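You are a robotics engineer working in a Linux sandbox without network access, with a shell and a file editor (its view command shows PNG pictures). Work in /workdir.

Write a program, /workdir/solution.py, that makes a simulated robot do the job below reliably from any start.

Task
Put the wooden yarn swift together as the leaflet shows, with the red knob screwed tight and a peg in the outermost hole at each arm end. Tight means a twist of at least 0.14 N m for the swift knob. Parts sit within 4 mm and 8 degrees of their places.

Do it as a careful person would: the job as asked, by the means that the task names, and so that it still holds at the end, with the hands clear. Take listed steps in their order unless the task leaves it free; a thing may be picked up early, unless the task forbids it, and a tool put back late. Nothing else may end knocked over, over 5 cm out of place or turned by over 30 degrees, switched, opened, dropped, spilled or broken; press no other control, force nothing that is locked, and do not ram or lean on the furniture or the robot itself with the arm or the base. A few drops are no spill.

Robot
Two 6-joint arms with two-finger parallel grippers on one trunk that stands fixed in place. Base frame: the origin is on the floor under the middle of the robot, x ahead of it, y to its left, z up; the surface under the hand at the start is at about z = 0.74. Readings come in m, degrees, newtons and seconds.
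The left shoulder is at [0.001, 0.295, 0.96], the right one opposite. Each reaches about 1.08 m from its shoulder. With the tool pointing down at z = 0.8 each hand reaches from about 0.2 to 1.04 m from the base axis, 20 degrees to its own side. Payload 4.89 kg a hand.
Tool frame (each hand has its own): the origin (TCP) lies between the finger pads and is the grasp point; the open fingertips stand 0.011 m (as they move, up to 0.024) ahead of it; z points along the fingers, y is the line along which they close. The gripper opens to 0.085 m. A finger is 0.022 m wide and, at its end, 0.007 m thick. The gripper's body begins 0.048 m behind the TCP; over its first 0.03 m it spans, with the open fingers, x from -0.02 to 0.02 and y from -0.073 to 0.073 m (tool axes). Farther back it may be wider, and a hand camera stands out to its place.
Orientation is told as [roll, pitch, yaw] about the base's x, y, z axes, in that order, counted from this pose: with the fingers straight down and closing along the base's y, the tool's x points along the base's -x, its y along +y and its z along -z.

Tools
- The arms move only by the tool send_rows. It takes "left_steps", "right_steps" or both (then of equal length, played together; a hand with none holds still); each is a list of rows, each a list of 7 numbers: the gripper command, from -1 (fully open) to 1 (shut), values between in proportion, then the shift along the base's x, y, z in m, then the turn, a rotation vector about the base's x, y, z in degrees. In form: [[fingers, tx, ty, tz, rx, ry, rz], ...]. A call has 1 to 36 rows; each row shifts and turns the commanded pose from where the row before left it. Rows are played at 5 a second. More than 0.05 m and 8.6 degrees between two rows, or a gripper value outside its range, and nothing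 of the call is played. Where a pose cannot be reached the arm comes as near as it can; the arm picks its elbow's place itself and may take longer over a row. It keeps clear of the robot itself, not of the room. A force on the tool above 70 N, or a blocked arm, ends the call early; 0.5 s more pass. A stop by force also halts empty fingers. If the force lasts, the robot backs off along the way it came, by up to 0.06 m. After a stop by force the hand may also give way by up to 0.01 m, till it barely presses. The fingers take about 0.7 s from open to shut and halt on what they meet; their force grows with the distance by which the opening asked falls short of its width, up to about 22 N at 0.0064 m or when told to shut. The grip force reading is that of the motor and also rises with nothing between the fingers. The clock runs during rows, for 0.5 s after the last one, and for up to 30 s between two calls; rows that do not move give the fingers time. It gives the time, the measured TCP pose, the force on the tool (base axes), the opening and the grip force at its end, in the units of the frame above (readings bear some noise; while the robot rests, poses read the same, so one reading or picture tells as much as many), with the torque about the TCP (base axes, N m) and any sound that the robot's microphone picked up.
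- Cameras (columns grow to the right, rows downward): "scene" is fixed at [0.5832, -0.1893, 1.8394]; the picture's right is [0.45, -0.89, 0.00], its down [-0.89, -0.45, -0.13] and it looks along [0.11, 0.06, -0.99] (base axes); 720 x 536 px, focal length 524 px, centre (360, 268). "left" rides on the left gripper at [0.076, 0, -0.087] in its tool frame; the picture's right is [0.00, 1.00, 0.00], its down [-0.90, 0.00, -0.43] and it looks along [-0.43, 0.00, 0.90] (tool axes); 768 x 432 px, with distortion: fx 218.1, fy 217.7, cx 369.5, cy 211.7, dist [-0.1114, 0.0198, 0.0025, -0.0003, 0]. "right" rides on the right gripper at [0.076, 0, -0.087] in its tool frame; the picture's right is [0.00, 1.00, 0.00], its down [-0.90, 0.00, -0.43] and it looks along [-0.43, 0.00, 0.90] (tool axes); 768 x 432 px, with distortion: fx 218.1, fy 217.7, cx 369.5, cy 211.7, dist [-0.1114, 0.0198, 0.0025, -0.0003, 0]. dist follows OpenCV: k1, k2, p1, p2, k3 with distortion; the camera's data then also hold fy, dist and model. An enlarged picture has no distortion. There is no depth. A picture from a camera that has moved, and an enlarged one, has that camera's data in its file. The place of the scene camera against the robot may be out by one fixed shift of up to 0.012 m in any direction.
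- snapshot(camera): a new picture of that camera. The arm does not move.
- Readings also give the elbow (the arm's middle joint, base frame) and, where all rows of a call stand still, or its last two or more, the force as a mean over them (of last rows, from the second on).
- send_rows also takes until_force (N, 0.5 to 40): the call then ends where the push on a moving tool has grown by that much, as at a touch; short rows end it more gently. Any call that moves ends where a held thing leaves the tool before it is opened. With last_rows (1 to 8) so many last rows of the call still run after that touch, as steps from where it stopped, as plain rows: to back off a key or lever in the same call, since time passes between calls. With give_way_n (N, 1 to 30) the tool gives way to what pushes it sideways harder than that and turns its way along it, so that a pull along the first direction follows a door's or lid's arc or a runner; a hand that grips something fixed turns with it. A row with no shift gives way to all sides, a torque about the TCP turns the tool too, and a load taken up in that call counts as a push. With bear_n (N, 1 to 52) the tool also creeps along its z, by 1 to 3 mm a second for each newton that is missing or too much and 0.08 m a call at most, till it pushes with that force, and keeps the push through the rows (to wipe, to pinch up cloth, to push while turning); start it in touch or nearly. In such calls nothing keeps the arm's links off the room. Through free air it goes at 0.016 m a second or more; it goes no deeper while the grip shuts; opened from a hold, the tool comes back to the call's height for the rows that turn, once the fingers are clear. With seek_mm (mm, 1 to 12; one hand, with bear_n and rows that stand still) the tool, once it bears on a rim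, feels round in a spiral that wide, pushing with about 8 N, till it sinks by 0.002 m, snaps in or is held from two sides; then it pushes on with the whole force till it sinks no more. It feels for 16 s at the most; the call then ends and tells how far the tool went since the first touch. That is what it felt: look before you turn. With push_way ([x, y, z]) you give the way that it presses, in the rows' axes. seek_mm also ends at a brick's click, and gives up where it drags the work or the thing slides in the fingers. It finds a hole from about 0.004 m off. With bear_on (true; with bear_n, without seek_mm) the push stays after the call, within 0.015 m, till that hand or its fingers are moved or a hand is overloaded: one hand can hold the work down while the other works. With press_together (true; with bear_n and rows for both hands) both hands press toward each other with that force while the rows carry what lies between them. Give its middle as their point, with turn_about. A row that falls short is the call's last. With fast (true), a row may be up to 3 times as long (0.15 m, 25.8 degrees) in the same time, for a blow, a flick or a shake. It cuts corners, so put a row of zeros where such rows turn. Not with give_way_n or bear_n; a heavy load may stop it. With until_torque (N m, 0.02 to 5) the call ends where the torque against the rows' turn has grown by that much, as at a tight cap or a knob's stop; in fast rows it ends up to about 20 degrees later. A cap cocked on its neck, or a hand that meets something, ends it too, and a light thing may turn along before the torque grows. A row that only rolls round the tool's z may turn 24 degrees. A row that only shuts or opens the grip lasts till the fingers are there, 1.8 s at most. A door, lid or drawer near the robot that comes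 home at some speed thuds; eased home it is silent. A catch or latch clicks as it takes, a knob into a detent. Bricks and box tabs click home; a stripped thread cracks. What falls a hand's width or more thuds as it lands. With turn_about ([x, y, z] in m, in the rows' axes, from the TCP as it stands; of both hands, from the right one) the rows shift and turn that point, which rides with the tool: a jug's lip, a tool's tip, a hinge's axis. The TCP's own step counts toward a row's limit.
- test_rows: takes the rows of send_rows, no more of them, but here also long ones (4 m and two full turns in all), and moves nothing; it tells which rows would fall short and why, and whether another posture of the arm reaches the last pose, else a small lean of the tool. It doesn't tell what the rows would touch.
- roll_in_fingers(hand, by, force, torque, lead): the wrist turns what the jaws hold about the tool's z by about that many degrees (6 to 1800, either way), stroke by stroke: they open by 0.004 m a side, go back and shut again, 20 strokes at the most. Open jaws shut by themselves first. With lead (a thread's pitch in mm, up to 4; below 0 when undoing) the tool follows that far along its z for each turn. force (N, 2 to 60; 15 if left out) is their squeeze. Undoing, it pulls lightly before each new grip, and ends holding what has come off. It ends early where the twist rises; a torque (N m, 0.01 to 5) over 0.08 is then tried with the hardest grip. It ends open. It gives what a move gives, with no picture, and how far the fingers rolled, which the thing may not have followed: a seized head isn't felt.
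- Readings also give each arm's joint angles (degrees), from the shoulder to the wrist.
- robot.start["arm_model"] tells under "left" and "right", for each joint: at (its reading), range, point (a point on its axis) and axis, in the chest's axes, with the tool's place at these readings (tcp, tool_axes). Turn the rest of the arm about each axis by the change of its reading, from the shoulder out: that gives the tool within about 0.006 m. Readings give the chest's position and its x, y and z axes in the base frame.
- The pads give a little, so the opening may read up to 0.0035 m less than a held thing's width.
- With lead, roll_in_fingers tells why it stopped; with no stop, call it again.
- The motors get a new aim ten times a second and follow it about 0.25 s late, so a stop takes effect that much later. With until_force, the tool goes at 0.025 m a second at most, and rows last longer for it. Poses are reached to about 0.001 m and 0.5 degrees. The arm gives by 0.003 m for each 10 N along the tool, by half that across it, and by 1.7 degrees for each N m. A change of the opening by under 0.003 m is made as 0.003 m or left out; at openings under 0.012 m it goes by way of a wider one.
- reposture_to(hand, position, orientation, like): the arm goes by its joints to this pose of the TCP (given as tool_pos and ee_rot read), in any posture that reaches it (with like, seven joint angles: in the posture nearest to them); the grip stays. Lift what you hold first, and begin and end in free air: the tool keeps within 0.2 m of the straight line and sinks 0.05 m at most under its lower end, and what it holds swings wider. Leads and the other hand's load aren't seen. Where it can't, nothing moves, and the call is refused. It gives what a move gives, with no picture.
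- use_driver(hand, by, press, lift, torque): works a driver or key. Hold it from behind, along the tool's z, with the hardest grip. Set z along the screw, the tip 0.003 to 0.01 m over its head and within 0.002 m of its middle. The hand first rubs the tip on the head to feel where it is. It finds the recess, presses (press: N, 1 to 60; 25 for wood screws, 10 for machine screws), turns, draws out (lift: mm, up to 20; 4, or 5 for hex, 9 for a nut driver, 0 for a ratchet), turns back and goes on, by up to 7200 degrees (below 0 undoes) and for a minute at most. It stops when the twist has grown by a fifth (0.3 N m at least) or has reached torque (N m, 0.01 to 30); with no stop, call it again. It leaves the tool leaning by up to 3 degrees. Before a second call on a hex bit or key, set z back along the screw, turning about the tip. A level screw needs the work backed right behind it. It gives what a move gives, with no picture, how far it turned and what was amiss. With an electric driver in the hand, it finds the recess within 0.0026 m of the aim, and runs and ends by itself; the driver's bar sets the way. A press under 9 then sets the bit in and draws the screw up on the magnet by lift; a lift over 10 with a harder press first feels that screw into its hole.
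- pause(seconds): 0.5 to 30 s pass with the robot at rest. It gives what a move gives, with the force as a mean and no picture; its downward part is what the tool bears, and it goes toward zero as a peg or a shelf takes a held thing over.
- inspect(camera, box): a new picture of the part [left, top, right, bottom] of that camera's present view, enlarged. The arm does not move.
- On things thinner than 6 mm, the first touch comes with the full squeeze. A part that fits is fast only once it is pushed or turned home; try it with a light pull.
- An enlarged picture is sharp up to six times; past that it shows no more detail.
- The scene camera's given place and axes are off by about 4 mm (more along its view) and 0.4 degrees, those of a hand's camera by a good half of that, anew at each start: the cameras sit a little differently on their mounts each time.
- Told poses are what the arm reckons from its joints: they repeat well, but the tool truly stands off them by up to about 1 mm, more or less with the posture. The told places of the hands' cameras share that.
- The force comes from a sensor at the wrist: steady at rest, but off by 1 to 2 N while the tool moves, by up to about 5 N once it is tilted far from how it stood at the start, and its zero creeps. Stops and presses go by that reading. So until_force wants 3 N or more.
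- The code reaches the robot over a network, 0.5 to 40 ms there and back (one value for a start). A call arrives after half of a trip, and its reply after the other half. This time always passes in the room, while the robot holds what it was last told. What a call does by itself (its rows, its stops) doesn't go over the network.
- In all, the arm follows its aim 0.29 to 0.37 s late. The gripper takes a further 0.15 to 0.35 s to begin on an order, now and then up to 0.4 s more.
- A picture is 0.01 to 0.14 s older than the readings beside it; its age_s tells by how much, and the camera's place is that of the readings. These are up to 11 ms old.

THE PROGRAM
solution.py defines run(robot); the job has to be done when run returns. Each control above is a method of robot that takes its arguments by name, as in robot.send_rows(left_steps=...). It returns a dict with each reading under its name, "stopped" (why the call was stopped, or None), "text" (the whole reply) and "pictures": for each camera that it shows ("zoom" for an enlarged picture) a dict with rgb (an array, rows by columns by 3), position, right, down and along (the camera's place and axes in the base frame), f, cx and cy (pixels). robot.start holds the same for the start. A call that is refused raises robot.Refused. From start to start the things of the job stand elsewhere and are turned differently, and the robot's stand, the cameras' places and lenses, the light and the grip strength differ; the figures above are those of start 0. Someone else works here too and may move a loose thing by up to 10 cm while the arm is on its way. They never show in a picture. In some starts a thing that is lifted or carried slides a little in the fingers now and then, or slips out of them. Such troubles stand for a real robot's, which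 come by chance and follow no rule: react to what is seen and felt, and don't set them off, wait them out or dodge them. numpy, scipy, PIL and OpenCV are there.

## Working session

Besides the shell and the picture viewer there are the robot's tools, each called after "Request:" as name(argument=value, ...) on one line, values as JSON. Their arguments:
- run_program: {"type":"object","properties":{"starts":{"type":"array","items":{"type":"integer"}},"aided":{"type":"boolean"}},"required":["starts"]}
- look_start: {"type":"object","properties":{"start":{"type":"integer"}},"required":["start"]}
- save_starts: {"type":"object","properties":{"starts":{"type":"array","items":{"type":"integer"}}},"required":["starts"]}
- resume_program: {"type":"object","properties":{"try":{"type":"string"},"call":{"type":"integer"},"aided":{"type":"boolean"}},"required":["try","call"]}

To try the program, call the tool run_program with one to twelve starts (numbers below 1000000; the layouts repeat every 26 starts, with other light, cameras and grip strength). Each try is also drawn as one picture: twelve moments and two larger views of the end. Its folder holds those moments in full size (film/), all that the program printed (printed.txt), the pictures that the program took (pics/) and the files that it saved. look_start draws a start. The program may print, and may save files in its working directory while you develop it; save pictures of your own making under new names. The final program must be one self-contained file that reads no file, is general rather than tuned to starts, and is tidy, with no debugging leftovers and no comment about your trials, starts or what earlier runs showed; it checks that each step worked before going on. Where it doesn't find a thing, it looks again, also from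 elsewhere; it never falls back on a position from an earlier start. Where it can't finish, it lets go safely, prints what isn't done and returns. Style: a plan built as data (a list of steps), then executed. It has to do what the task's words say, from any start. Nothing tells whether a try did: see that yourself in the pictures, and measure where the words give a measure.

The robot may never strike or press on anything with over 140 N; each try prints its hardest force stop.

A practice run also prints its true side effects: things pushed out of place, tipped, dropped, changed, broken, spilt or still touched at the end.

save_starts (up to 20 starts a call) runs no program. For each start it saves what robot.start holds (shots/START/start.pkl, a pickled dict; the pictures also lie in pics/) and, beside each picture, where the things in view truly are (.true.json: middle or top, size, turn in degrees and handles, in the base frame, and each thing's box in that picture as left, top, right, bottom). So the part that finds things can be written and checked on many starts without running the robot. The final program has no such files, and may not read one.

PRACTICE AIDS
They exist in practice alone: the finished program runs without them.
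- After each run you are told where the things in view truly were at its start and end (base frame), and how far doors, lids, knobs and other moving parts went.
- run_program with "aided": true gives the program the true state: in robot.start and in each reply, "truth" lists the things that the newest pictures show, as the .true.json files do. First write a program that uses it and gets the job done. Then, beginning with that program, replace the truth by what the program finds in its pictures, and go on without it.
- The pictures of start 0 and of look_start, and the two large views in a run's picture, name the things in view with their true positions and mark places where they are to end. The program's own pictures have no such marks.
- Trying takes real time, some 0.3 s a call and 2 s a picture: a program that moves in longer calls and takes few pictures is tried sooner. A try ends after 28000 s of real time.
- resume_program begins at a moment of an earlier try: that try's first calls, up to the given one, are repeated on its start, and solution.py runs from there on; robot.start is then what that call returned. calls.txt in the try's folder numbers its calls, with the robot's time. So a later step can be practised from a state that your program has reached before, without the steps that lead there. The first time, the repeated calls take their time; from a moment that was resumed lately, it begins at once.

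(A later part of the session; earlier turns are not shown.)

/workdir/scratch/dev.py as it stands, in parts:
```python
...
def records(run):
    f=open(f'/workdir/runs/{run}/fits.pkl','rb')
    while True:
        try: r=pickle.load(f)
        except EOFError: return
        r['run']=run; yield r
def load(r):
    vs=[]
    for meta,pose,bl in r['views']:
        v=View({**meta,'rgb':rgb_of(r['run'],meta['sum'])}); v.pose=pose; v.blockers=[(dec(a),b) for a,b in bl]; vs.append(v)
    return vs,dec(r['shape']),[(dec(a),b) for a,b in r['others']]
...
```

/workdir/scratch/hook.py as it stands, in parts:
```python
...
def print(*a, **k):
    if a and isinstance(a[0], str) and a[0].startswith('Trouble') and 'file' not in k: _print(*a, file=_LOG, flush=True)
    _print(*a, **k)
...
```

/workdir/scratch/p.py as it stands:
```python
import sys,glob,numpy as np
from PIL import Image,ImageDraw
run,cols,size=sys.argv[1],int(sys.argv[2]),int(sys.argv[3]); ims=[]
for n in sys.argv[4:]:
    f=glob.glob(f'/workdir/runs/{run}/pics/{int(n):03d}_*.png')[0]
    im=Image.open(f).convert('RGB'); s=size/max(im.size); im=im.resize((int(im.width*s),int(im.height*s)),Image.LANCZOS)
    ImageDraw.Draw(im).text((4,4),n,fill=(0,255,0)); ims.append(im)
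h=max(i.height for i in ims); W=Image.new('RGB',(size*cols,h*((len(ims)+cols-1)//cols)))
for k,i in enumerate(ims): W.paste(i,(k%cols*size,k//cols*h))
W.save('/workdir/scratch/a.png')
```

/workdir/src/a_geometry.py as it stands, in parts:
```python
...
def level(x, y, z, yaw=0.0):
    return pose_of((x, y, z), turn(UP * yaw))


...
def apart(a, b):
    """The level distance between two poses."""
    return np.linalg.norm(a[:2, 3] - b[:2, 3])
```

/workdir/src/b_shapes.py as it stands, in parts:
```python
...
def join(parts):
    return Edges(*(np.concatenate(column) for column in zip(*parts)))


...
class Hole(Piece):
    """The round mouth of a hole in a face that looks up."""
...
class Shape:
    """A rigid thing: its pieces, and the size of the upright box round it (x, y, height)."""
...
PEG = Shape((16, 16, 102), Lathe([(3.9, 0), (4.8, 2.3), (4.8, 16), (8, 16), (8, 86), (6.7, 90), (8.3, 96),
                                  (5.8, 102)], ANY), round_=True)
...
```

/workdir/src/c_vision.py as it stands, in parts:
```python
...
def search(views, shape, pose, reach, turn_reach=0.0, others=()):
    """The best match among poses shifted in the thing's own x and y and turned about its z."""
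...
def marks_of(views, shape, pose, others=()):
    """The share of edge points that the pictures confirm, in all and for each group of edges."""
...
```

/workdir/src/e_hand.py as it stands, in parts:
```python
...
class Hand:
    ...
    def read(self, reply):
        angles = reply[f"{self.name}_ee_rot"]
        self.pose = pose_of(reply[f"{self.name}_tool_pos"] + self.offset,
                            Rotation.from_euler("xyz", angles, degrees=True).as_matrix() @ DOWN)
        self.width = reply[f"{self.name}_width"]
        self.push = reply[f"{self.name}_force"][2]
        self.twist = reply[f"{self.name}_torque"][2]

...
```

```bash
cd /workdir; ls runs/073_start92; ls runs/073_start92/pics/*.png | wc -l; ls runs/073_start92/pics/*.png | xargs -n1 basename | tr '\n' ' ' | cut -c1-3500; echo; awk 'NR>255' runs/073_start92/calls.txt | awk '{printf "%s:%s:%s ", $1,$2,substr($4,1,4)}' | cut -c1-5000
```

```text
calls.txt
film
film.png
pics
printed.txt
solution.py
141
000_left.png 000_right.png 000_scene.png 005_left.png 006_right.png 007_zoom.png 008_zoom.png 010_zoom.png 011_zoom.png 012_zoom.png 014_zoom.png 015_zoom.png 016_zoom.png 020_zoom.png 023_zoom.png 025_zoom.png 028_zoom.png 031_zoom.png 033_zoom.png 037_zoom.png 040_zoom.png 042_zoom.png 045_zoom.png 047_zoom.png 053_left.png 054_right.png 055_zoom.png 056_zoom.png 057_zoom.png 059_zoom.png 060_zoom.png 061_zoom.png 062_zoom.png 068_zoom.png 076_zoom.png 083_zoom.png 087_zoom.png 095_zoom.png 102_zoom.png 106_zoom.png 114_zoom.png 115_zoom.png 125_zoom.png 127_zoom.png 135_zoom.png 136_zoom.png 147_zoom.png 151_zoom.png 158_zoom.png 159_zoom.png 169_zoom.png 172_zoom.png 186_left.png 187_right.png 188_zoom.png 189_zoom.png 190_zoom.png 193_zoom.png 195_zoom.png 197_zoom.png 200_zoom.png 206_zoom.png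 213_zoom.png 216_left.png 217_right.png 218_zoom.png 219_zoom.png 220_zoom.png 221_zoom.png 225_zoom.png 231_zoom.png 232_zoom.png 241_zoom.png 244_zoom.png 251_zoom.png 252_zoom.png 262_zoom.png 264_zoom.png 271_zoom.png 272_zoom.png 283_zoom.png 287_zoom.png 293_zoom.png 294_zoom.png 306_zoom.png 325_zoom.png 333_left.png 334_right.png 335_zoom.png 338_zoom.png 350_zoom.png 353_zoom.png 361_zoom.png 362_zoom.png 375_zoom.png 378_zoom.png 385_zoom.png 386_zoom.png 400_zoom.png 402_zoom.png 409_zoom.png 410_zoom.png 421_left.png 422_right.png 423_zoom.png 426_zoom.png 428_zoom.png 430_zoom.png 434_zoom.png 442_zoom.png 444_zoom.png 450_zoom.png 451_zoom.png 465_zoom.png 473_left.png 474_right.png 475_zoom.png 478_zoom.png 480_zoom.png 482_zoom.png 486_zoom.png 488_zoom.png 490_zoom.png 492_zoom.png 498_zoom.png 499_zoom.png 512_zoom.png 515_zoom.png 528_left.png 529_right.png 530_zoom.png 533_zoom.png 536_zoom.png 538_zoom.png 540_zoom.png 546_zoom.png 552_zoom.png 554_zoom.png 562_zoom.png 563_zoom.png 585_zoom.png 

256:545.3:send 257:550.2:send 258:552.0:send 259:554.1:send 260:555.4:send 261:561.8:send 262:567.6:send 263:567.7:insp 264:569.7:send 265:572.6:send 266:645.9:roll 267:650.6:send 268:710.8:roll 269:715.5:send 270:732.1:roll 271:735.4:send 272:737.8:send 273:739.9:send 274:742.0:send 275:744.2:send 276:746.3:send 277:747.6:send 278:749.9:send 279:749.9:insp 280:751.9:send 281:753.2:send 282:754.5:send 283:756.2:send 284:761.4:send 285:765.4:send 286:769.0:send 287:769.0:snap 288:769.0:snap 289:771.5:insp 290:775.0:send 291:778.2:send 292:778.2:insp 293:780.2:send 294:783.1:send 295:796.1:roll 296:797.4:send 297:798.9:send 298:801.0:send 299:803.1:send 300:805.2:send 301:806.5:send 302:808.7:send 303:808.7:insp 304:817.0:send 305:821.4:send 306:821.4:insp 307:823.4:send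 308:825.3:send 309:828.0:send 310:829.3:send 311:831.2:send 312:838.0:send 313:838.0:insp 314:838.1:insp 315:839.6:send 316:841.5:send 317:843.5:send 318:847.5:send 319:849.8:send 320:857.9:send 321:865.8:send 322:873.8:send 323:876.0:send 324:877.5:send 325:878.8:send 326:880.9:send 327:880.9:insp 328:886.4:send 329:886.4:insp 330:888.4:send 331:891.3:send 332:892.8:send 333:894.7:send 334:903.4:send 335:904.9:send 336:904.9:insp 337:905.4:insp 338:908.9:send 339:910.8:send 340:915.9:send 341:918.0:send 342:926.0:send 343:934.0:send 344:941.9:send 345:949.8:send 346:957.8:send 347:961.9:send 348:963.2:send 349:965.3:send 350:965.3:insp 351:972.5:send 352:972.5:insp 353:974.5:send 354:977.4:send 355:978.9:send 356:980.8:send 357:987.8:send 358:987.8:insp 359:987.9:insp 360:990.6:send 361:991.9:send 362:993.2:send 363:994.5:send 364:995.8:send 365:997.1:send 366:998.6:send 367:1003.4:send 368:1007.4:send 369:1011.3:send 370:1011.3:snap 371:1011.4:snap 372:1014.9:insp 373:1019.5:send 374:1022.3:send 375:1022.3:insp 376:1024.9:send 377:1024.9:insp 378:1027.4:send 379:1027.4:insp 380:1038.1:send 381:1042.1:send 382:1042.1:insp 383:1045.2:send 384:1047.1:send 385:1049.8:send 386:1052.0:send 387:1054.5:send 388:1055.8:send 389:1057.9:send 390:1057.9:insp 391:1063.1:send 392:1063.1:insp 393:1065.0:send 394:1067.8:send 395:1069.3:send 396:1071.2:send 397:1074.8:send 398:1074.8:insp 399:1074.8:insp 400:1078.2:send 401:1080.1:send 402:1082.0:send 403:1084.0:send 404:1088.9:send 405:1091.0:send 406:1099.0:send 407:1107.0:send 408:1111.5:send 409:1113.0:send 410:1114.3:send 411:1116.4:send 412:1116.5:insp 413:1119.0:send 414:1120.5:send 415:1121.5:send 416:1122.8:send 417:1127.1:send 418:1131.3:send 419:1134.4:send 420:1134.5:snap 421:1134.5:snap 422:1137.1:insp 423:1141.8:send 424:1144.8:send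 425:1144.8:insp 426:1147.3:send 427:1147.3:insp 428:1149.9:send 429:1149.9:insp 430:1160.4:send 431:1165.0:send 432:1165.0:insp 433:1167.6:send 434:1167.6:insp 435:1170.2:send 436:1170.2:insp 437:1181.1:send 438:1181.1:insp 439:1183.1:send 440:1186.0:send 441:1187.5:send 442:1189.4:send 443:1196.3:send 444:1196.4:insp 445:1196.5:insp 446:1199.1:send 447:1201.0:send 448:1206.1:send 449:1208.2:send 450:1216.2:send 451:1224.2:send 452:1232.1:send 453:1234.7:send 454:1236.0:send 455:1237.3:send 456:1239.4:send 457:1239.4:insp 458:1242.8:send 459:1247.0:send 460:1247.0:insp 461:1249.0:send 462:1251.7:send 463:1253.4:send 464:1255.3:send 465:1260.0:send 466:1261.3:send 467:1262.6:send 468:1263.9:send 469:1266.0:send 470:1270.2:send 471:1274.3:send 472:1278.5:send 473:1278.5:snap 474:1278.5:snap 475:1281.3:insp 476:1286.0:send 477:1288.5:send 478:1288.5:insp 479:1291.1:send 480:1291.1:insp 481:1293.7:send 482:1293.7:insp 483:1304.3:send 484:1304.3:insp 485:1306.3:send 486:1309.0:send 487:1310.5:send 488:1312.5:send 489:1316.0:send 490:1316.0:insp 491:1317.5:send 492:1320.2:send 493:1323.0:send 494:1324.3:send 495:1326.4:send 496:1326.4:insp 497:1330.0:send 498:1330.0:insp 499:1332.1:send 500:1334.0:send 501:1336.7:send 502:1338.2:send 503:1340.2:send 504:1348.6:send 505:1349.9:send 506:1349.9:insp 507:1350.5:insp 508:1354.0:send 509:1356.0:send 510:1357.9:send 511:1359.8:send 512:1361.7:send 513:1363.1:send 514:1365.8:send 515:1373.8:send 516:1381.8:send 517:1389.8:send 518:1397.7:send 519:1405.7:send 520:1413.7:send 521:1421.7:send 522:1429.6:send 523:1431.3:send 524:1434.0:send 525:1436.2:send 526:1437.5:send 527:1437.5:insp 528:1441.0:send 529:1442.3:send 530:1443.6:send 531:1445.1:send 532:1450.1:send 
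```

View /workdir/runs/073_start92/film.png

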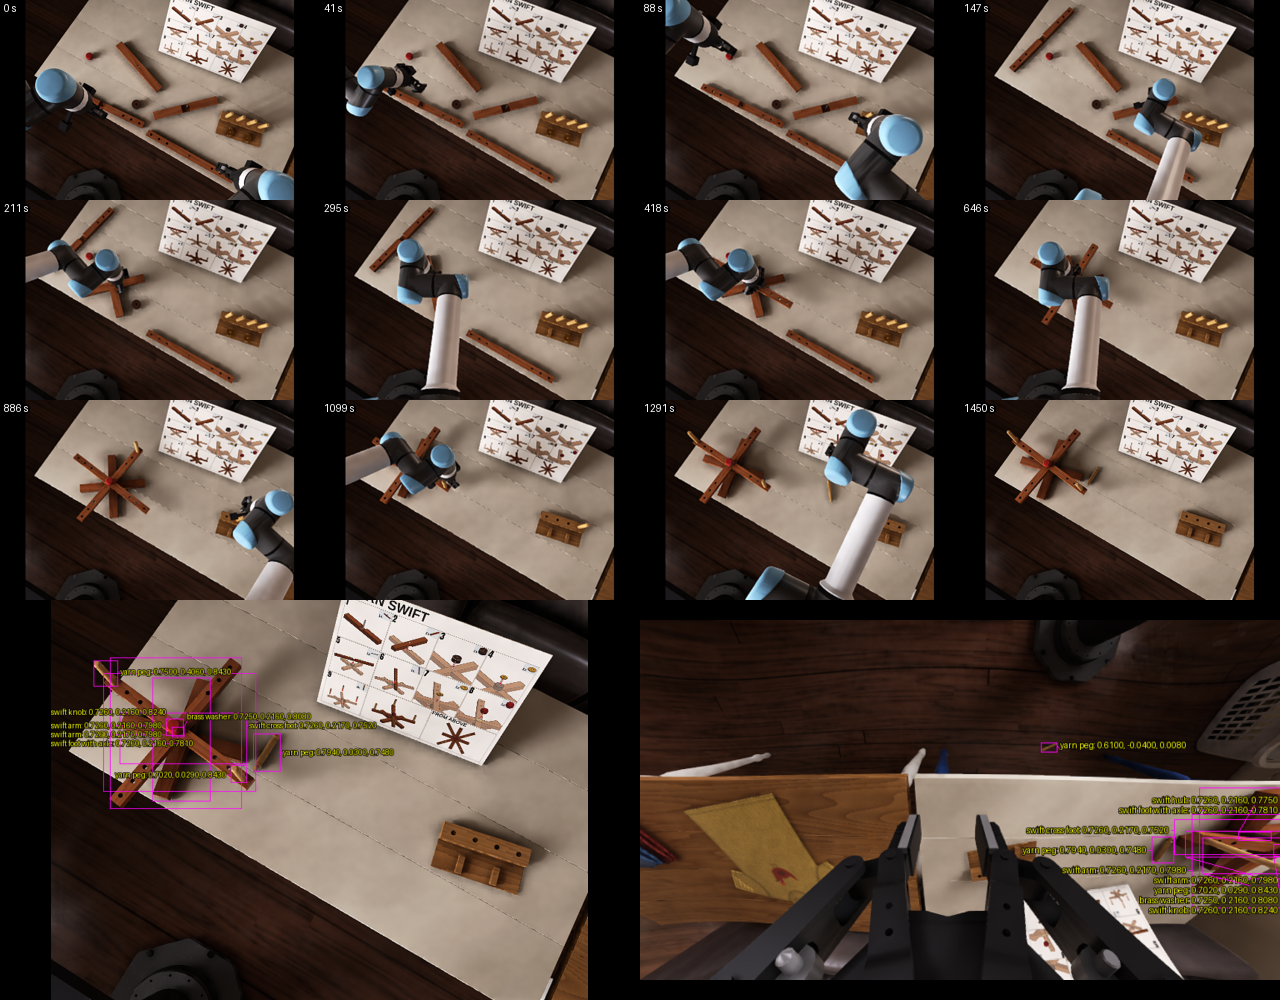

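```bash
cd /workdir && python scratch/p.py 073_start92 5 340 306 325 333 334 338 350 353 361 362 375 378 385 386 400 402 409 410 421 422 426 428 430 434 442 444 450 451 465 473 474
```

```text
(no output)
```

View /workdir/scratch/a.png

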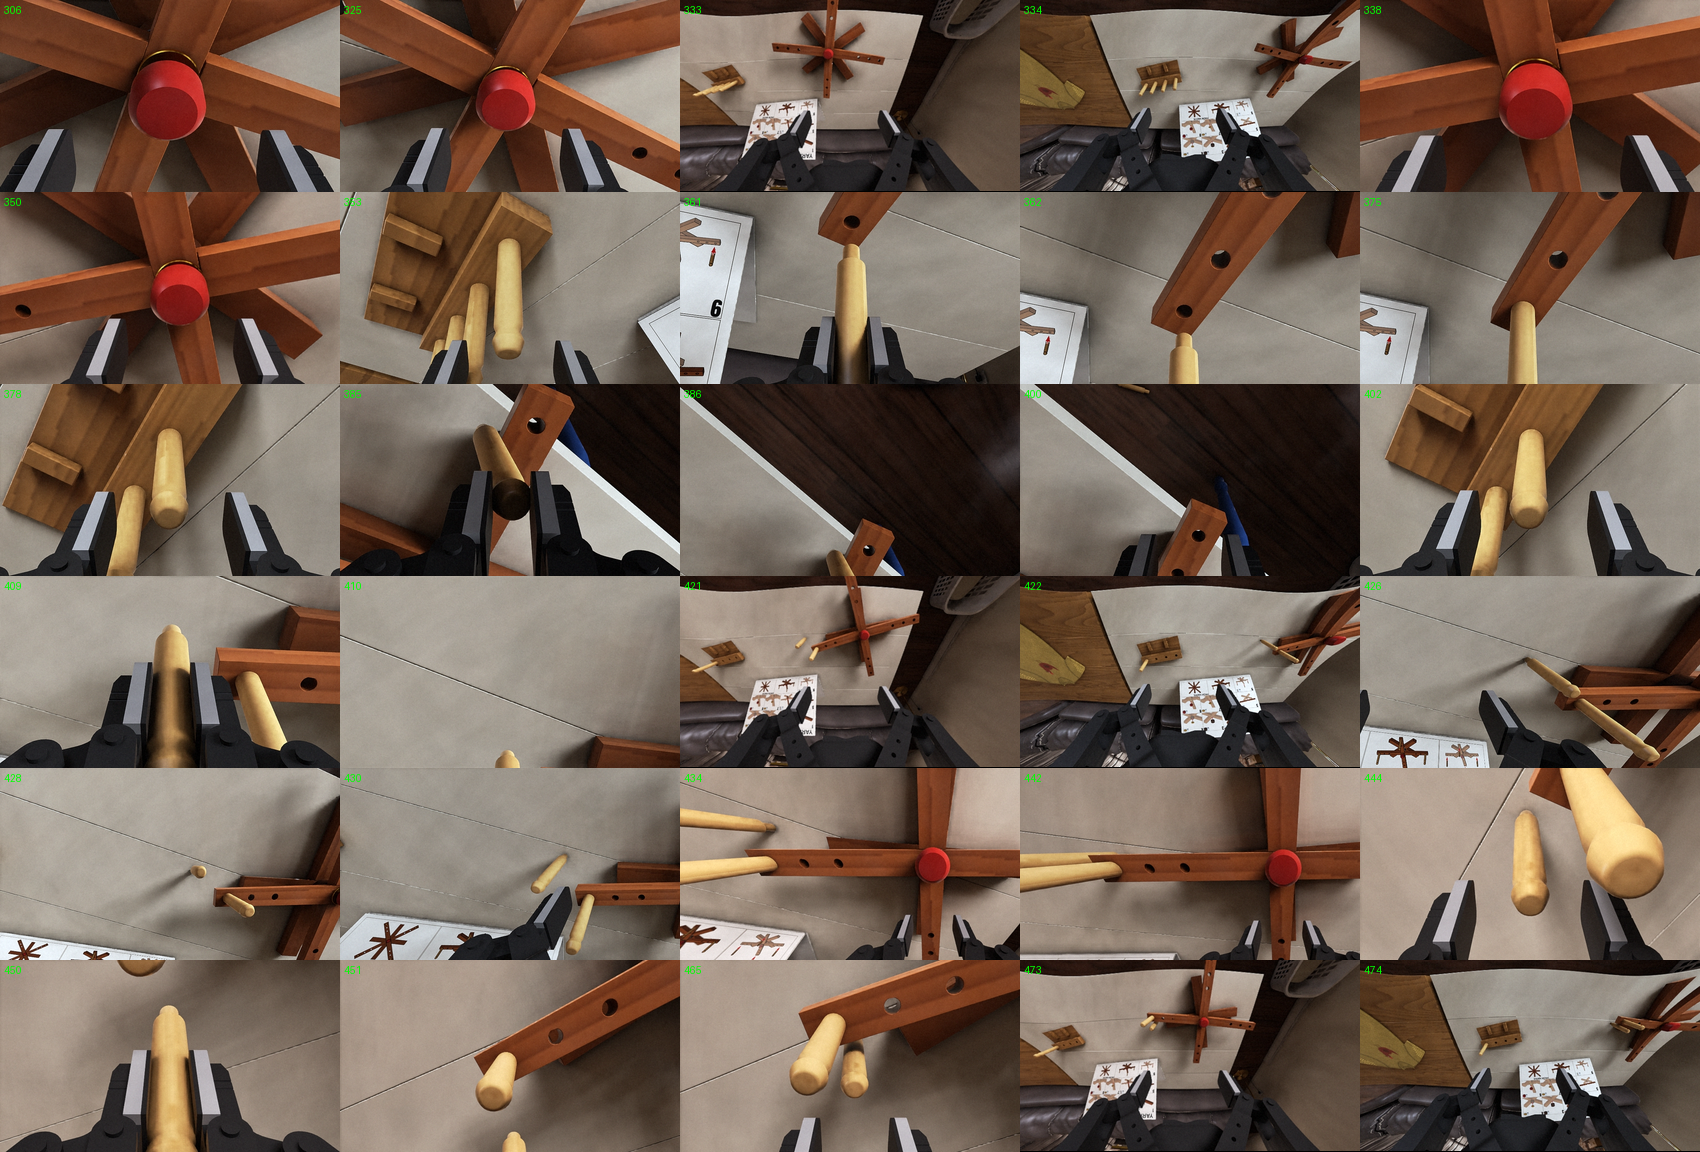

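```bash
cd /workdir && python - <<'EOF'
import glob,re,numpy as np
holds=[];sinks=[];tw=[]
for f in sorted(glob.glob('runs/0[5-7]*/log.txt')):
    L=open(f).read().split('\n'); run=f.split('/')[1]
    for i,l in enumerate(L):
        if l.startswith('   HOLD'):
            fs=[];j=i-1
            while L[j].startswith('   fit'): fs.append(L[j]); j-=1
            if fs:
                nm=fs[0].split()[1]; sc=[float(re.search(r'score ([\d.]+)',x)[1]) for x in fs]
                holds.append((nm,max(sc),run,L[j][:6],l[8:60]))
        if "{'until_force': 3}" in l and i+1<len(L) and 'bear_n' in ' '.join(L[i+1:i+3]) and 'w1' in l: sinks.append(('stopped' in l,run,l[:6]))
        if l.startswith('   TWIST'): tw.append((l.split()[1],float(l.split()[-1]),run))
for nm in sorted({h[0] for h in holds}):
    s=np.array([h[1] for h in holds if h[0]==nm]); print(nm,len(s),np.percentile(s,[0,1,5,25,50]).round(2))
print([h for h in holds if h[1]<0.6])
print(len(sinks),[s for s in sinks if not s[0]])
t=np.array([x[1] for x in tw if x[0]=='True']); print(len(t),np.percentile(t,[0,1,5,50,95,100]),[x for x in tw if x[0]!='True' or x[1]<-11])
EOF
```

```text
CROSS_FOOT 61 [0.35 0.39 0.45 0.9  0.96]
KNOB 46 [0.86 0.86 0.88 0.91 0.93]
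LOWER_ARM 63 [0.71 0.72 0.74 0.79 0.84]
PEG 165 [0.77 0.79 0.85 0.9  0.92]
PIN_FOOT 45 [0.8  0.82 0.84 0.92 0.94]
SPACER 48 [0.64 0.71 0.8  0.86 0.92]
UPPER_ARM 40 [0.66 0.69 0.74 0.89 0.94]
WASHER 88 [0.72 0.75 0.78 0.85 0.91]
[('CROSS_FOOT', 0.35, '057_start56', '#100 i', '[42.1 -0.4 14.8] [-0.3 10.8  0.1]'), ('CROSS_FOOT', 0.42, '057_start56', '#116 i', '[39.5 -0.4 15.3] [-0.3 12.4  0.1]'), ('CROSS_FOOT', 0.41, '059_start56', '#116 i', '[43.4 -0.2 14.6] [-0.2 11.   0.1]'), ('CROSS_FOOT', 0.45, '060_start74', '#120 i', '[41.3  1.2 33. ] [-0.2  8.   1.5]')]
161 [(False, '056_start41', '#308 t')]
161 [-16.5  -16.38 -14.7  -13.   -11.7  -10.7 ] [('True', -13.2, '056_start40'), ('True', -11.3, '056_start40'), ('True', -12.5, '056_start40'), ('True', -12.7, '056_start40'), ('True', -12.7, '056_start41'), ('True', -12.9, '056_start41'), ('True', -13.3, '056_start41'), ('True', -12.8, '056_start41'), ('True', -12.8, '056_start42'), ('True', -12.1, '056_start42'), ('True', -14.3, '056_start42'), ('True', -14.7, '056_start42'), ('True', -13.8, '056_start42'), ('True', -13.6, '056_start42'), ('True', -12.5, '056_start43'), ('True', -12.6, '056_start43'), ('True', -13.4, '056_start43'), ('True', -13.1, '056_start43'), ('True', -12.4, '056_start44'), ('True', -12.6, '056_start44'), ('True', -14.4, '056_start44'), ('True', -13.4, '056_start44'), ('True', -13.1, '056_start44'), ('True', -12.5, '056_start45'), ('True', -12.5, '056_start45'), ('True', -14.1, '056_start45'), ('True', -11.7, '056_start45'), ('True', -12.6, '056_start46'), ('True', -12.4, '056_start46'), ('True', -13.6, '056_start46'), ('True', -13.0, '056_start46'), ('True', -13.2, '056_start47'), ('True', -12.3, '056_start48'), ('True', -12.2, '056_start48'), ('True', -13.3, '056_start48'), ('True', -12.5, '056_start48'),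 ('True', -14.2, '056_start49'), ('True', -11.7, '056_start49'), ('True', -12.1, '056_start49'), ('True', -12.5, '056_start49'), ('True', -13.0, '056_start50'), ('True', -12.6, '056_start50'), ('True', -13.0, '056_start50'), ('True', -13.1, '056_start50'), ('True', -12.4, '056_start51'), ('True', -12.8, '056_start51'), ('True', -13.5, '056_start51'), ('True', -13.7, '056_start51'), ('True', -13.2, '057_start47'), ('True', -12.5, '057_start47'), ('True', -13.3, '057_start47'), ('True', -12.9, '057_start47'), ('True', -12.2, '057_start52'), ('True', -12.6, '057_start52'), ('True', -13.0, '057_start52'), ('True', -13.3, '057_start52'), ('True', -12.4, '057_start53'), ('True', -12.9, '057_start53'), ('True', -15.4, '057_start53'), ('True', -15.7, '057_start53'), ('True', -12.4, '057_start54'), ('True', -12.9, '057_start54'), ('True', -14.4, '057_start54'), ('True', -13.6, '057_start54'), ('True', -12.4, '057_start55'), ('True', -11.6, '057_start55'), ('True', -13.2, '057_start55'), ('True', -13.3, '057_start55'), ('True', -12.6, '057_start57'), ('True', -16.3, '057_start57'), ('True', -13.6, '057_start57'), ('True', -13.0, '057_start57'), ('True', -13.1, '057_start58'), ('True', -12.2, '057_start58'), ('True', -13.0, '057_start58'), ('True', -12.7, '057_start58'), ('True', -12.4, '057_start59'), ('True', -12.7, '057_start59'), ('True', -13.1, '057_start59'), ('True', -14.9, '057_start59'), ('True', -12.2, '057_start60'), ('True', -13.5, '057_start60'), ('True', -13.3, '057_start60'), ('True', -16.5, '057_start61'), ('False', -3.1, '057_start61'), ('False', -3.1, '057_start61'), ('False', -3.3, '057_start61'), ('False', 3.5, '057_start61'), ('True', -13.7, '057_start61'), ('True', -16.0, '057_start61'), ('True', -13.3, '057_start61'), ('True', -12.3, '057_start61'), ('True',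 -13.0, '057_start62'), ('True', -14.3, '057_start62'), ('True', -13.3, '057_start62'), ('True', -13.9, '057_start62'), ('True', -12.5, '060_start63'), ('True', -13.7, '060_start63'), ('True', -14.4, '060_start63'), ('True', -13.0, '060_start63'), ('True', -11.9, '060_start64'), ('True', -13.1, '060_start64'), ('True', -14.1, '060_start64'), ('True', -12.6, '060_start64'), ('True', -13.7, '060_start65'), ('True', -13.9, '060_start65'), ('True', -11.9, '060_start65'), ('True', -12.4, '060_start65'), ('True', -13.3, '060_start66'), ('True', -13.6, '060_start66'), ('True', -12.9, '060_start66'), ('True', -11.5, '060_start66'), ('True', -13.1, '060_start67'), ('True', -12.0, '060_start67'), ('True', -14.0, '060_start67'), ('True', -12.9, '060_start67'), ('True', -13.7, '060_start68'), ('True', -13.3, '060_start68'), ('True', -13.8, '060_start68'), ('True', -13.2, '060_start68'), ('True', -13.6, '060_start69'), ('True', -13.9, '060_start69'), ('True', -11.5, '060_start69'), ('True', -13.3, '060_start69'), ('True', -11.6, '060_start70'), ('True', -12.8, '060_start70'), ('True', -12.3, '060_start70'), ('True', -12.8, '060_start70'), ('True', -13.1, '060_start71'), ('True', -12.2, '060_start71'), ('True', -13.4, '060_start71'), ('True', -12.9, '060_start71'), ('True', -13.6, '060_start72'), ('True', -11.5, '060_start72'), ('True', -14.1, '060_start72'), ('True', -12.0, '060_start72'), ('True', -12.8, '060_start73'), ('True', -12.3, '060_start73'), ('True', -11.8, '060_start73'), ('True', -13.2, '060_start73'), ('True', -12.9, '060_start74'), ('True', -12.8, '060_start74'), ('True', -12.7, '060_start74'), ('True', -12.0, '060_start74'), ('True', -13.1, '061_start74'), ('True', -12.9, '061_start74'), ('True', -13.0, '061_start74'), ('True', -11.8, '061_start74'), ('True', -12.8, '063_start77'),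 ('True', -16.5, '063_start77'), ('True', -13.7, '063_start77'), ('True', -11.7, '063_start77'), ('True', -12.9, '063_start80'), ('True', -12.3, '063_start80'), ('True', -13.1, '063_start80'), ('True', -16.2, '063_start80'), ('True', -13.0, '063_start81'), ('True', -12.0, '063_start81'), ('True', -13.8, '063_start81'), ('True', -13.6, '063_start81'), ('True', -12.1, '063_start83'), ('True', -12.4, '063_start83'), ('True', -13.7, '063_start83'), ('True', -13.2, '063_start83')]
```

```bash
cd /workdir && cat > scratch/t52.py <<'EOF'
# mouth marks in sight_hole views: empty (line_up) against filled (confirm)
exec(open('/workdir/scratch/dev.py').read())
MOUTH=Shape((11,11,0),Hole((0,0,0),10.7),round_=True)
for run in sys.argv[1:]:
    R=list(records(run)); out=[]
    for i,r in enumerate(R):
        if r['caller']!='sight_hole': continue
        if i+1<len(R) and R[i+1]['caller']=='sight_hole': continue
        j=i
        while R[j-1]['caller']=='sight_hole': j-=1
        r=max(R[j:i+1],key=lambda r:r['fit'][1])
        filled=i+1<len(R) and R[i+1]['shape']=='PEG' and R[i+1]['caller'] in('confirm','<genexpr>')
        vs,sh,ot=load(r); mouth=r['fit'][0]@level(0,0,0.018)
        ot=[(a,b) for a,b in ot if not(a is PEG and apart(b,mouth)<0.008 and b[2,3]<mouth[2,3])]
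        f=marks_of(vs,MOUTH,mouth,ot)
        out.append(f"{'F' if filled else 'e'}{f.score:.2f}{'' if f.marks else '?'}"+(f"/{max(x['fit'][2].get('body',0) for x in R[i+1:i+4]):.2f}" if filled else ''))
    print(run,' '.join(out),flush=True)
EOF
(python scratch/t52.py $(ls runs | grep '^060_') > /tmp/a1 &  python scratch/t52.py $(ls runs | grep '^05[67]_' | head -14) > /tmp/a2; wait); cat /tmp/a1 /tmp/a2
```

```text
060_start63 F1.00/0.99 F0.03/0.96 F0.00/0.97 F1.00/0.98
060_start64 F0.00/1.00 F1.00/0.97 F0.96/0.93 F0.01/1.00
060_start65 F1.00/0.99 F1.00/0.97 F0.01/0.95 F1.00/0.98
060_start66 F0.88/1.00 F0.09/0.97 F0.18/0.99 F1.00/0.98
060_start67 F0.00/1.00 F1.00/0.98 F0.00/0.99 F0.00/0.96
060_start68 F0.04/0.97 F1.00/0.96 F0.83/0.98 F0.04/0.95
060_start69 F0.04/0.98 F1.00/0.98 F0.83/0.96 F0.02/0.95
060_start70 F0.00/0.96 F1.00/0.98 F0.00/0.99 F0.01/0.96
060_start71 F0.00/1.00 F1.00/0.96 F0.11/0.97 F0.92/0.95
060_start72 F0.71/0.96 F1.00/0.98 F0.62/1.00 F1.00/0.97
060_start73 F0.94/0.96 F0.13/0.97 F0.96/1.00 F1.00/0.96
060_start74 F0.79/0.98 F0.01/0.96 F0.03/0.98 F0.03/0.96
056_start40 F1.00/0.98 F0.67/0.96 F1.00/0.98 F1.00/0.89
056_start41 F1.00/1.00 F0.96/0.98 F1.00/1.00 F0.08/0.93
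056_start42 F0.92/0.97 F1.00/0.89 F0.03/0.88 F0.03/0.91 F0.88/0.97 F0.88/1.00
056_start43 F1.00/0.98 F1.00/1.00 F0.86/0.97 F0.92/0.91
056_start44 F1.00/0.93 F1.00/0.90 F0.12/0.93 F0.88/0.97 F1.00/0.97
056_start45 F1.00/0.98 F0.96/0.96 F1.00/0.94 F1.00/0.97
056_start46 F1.00/0.98 F1.00/0.95 F1.00/0.99 F0.01/0.98
056_start47 F0.75/0.94
056_start48 F0.83/0.97 F1.00/0.89 F0.79/0.98 F0.96/0.96
056_start49 F0.67/0.99 F0.96/0.96 F1.00/0.98 F1.00/0.95
056_start50 F1.00/1.00 F1.00/0.97 F0.88/0.97 F0.96/0.99
056_start51 F0.88/0.98 F1.00/0.95 F0.75/0.99 F1.00/0.96
057_start47 F0.03/0.87 F1.00/0.98 F0.01/0.96 F0.04/1.00
057_start52 F0.09/0.97 F1.00/0.99 F0.22/0.99 F0.10/0.96
```

```bash
cd /workdir; ls; wc -l src/*; diff -r src backups/src_071 && echo same; cat build.sh
```

```text
backups
build.sh
data
pics
runs
scratch
shots
solution.py
src
start0
   111 src/a_geometry.py
   327 src/b_shapes.py
   270 src/c_vision.py
   114 src/cc_fallen.py
    86 src/d_map.py
   180 src/e_hand.py
   349 src/f_bench.py
   269 src/g_looking.py
   669 src/h_steps.py
    47 src/i_plan.py
  2422 total
same
#!/bin/bash
# usage: build.sh [final | dev [run_dir step [extra.py]]]
cd /workdir; cat src/*.py > solution.py
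if [ "$1" != final ]; then cat scratch/hook.py >> solution.py
 [ -n "$2" ] && [ "$2" != - ] && echo "RESUME = ('/workdir/runs/$2', $3)" >> solution.py
 [ -n "$4" ] && cat $4 >> solution.py
fi
mkdir -p /tmp/b; cd /tmp/b; python /workdir/solution.py
```

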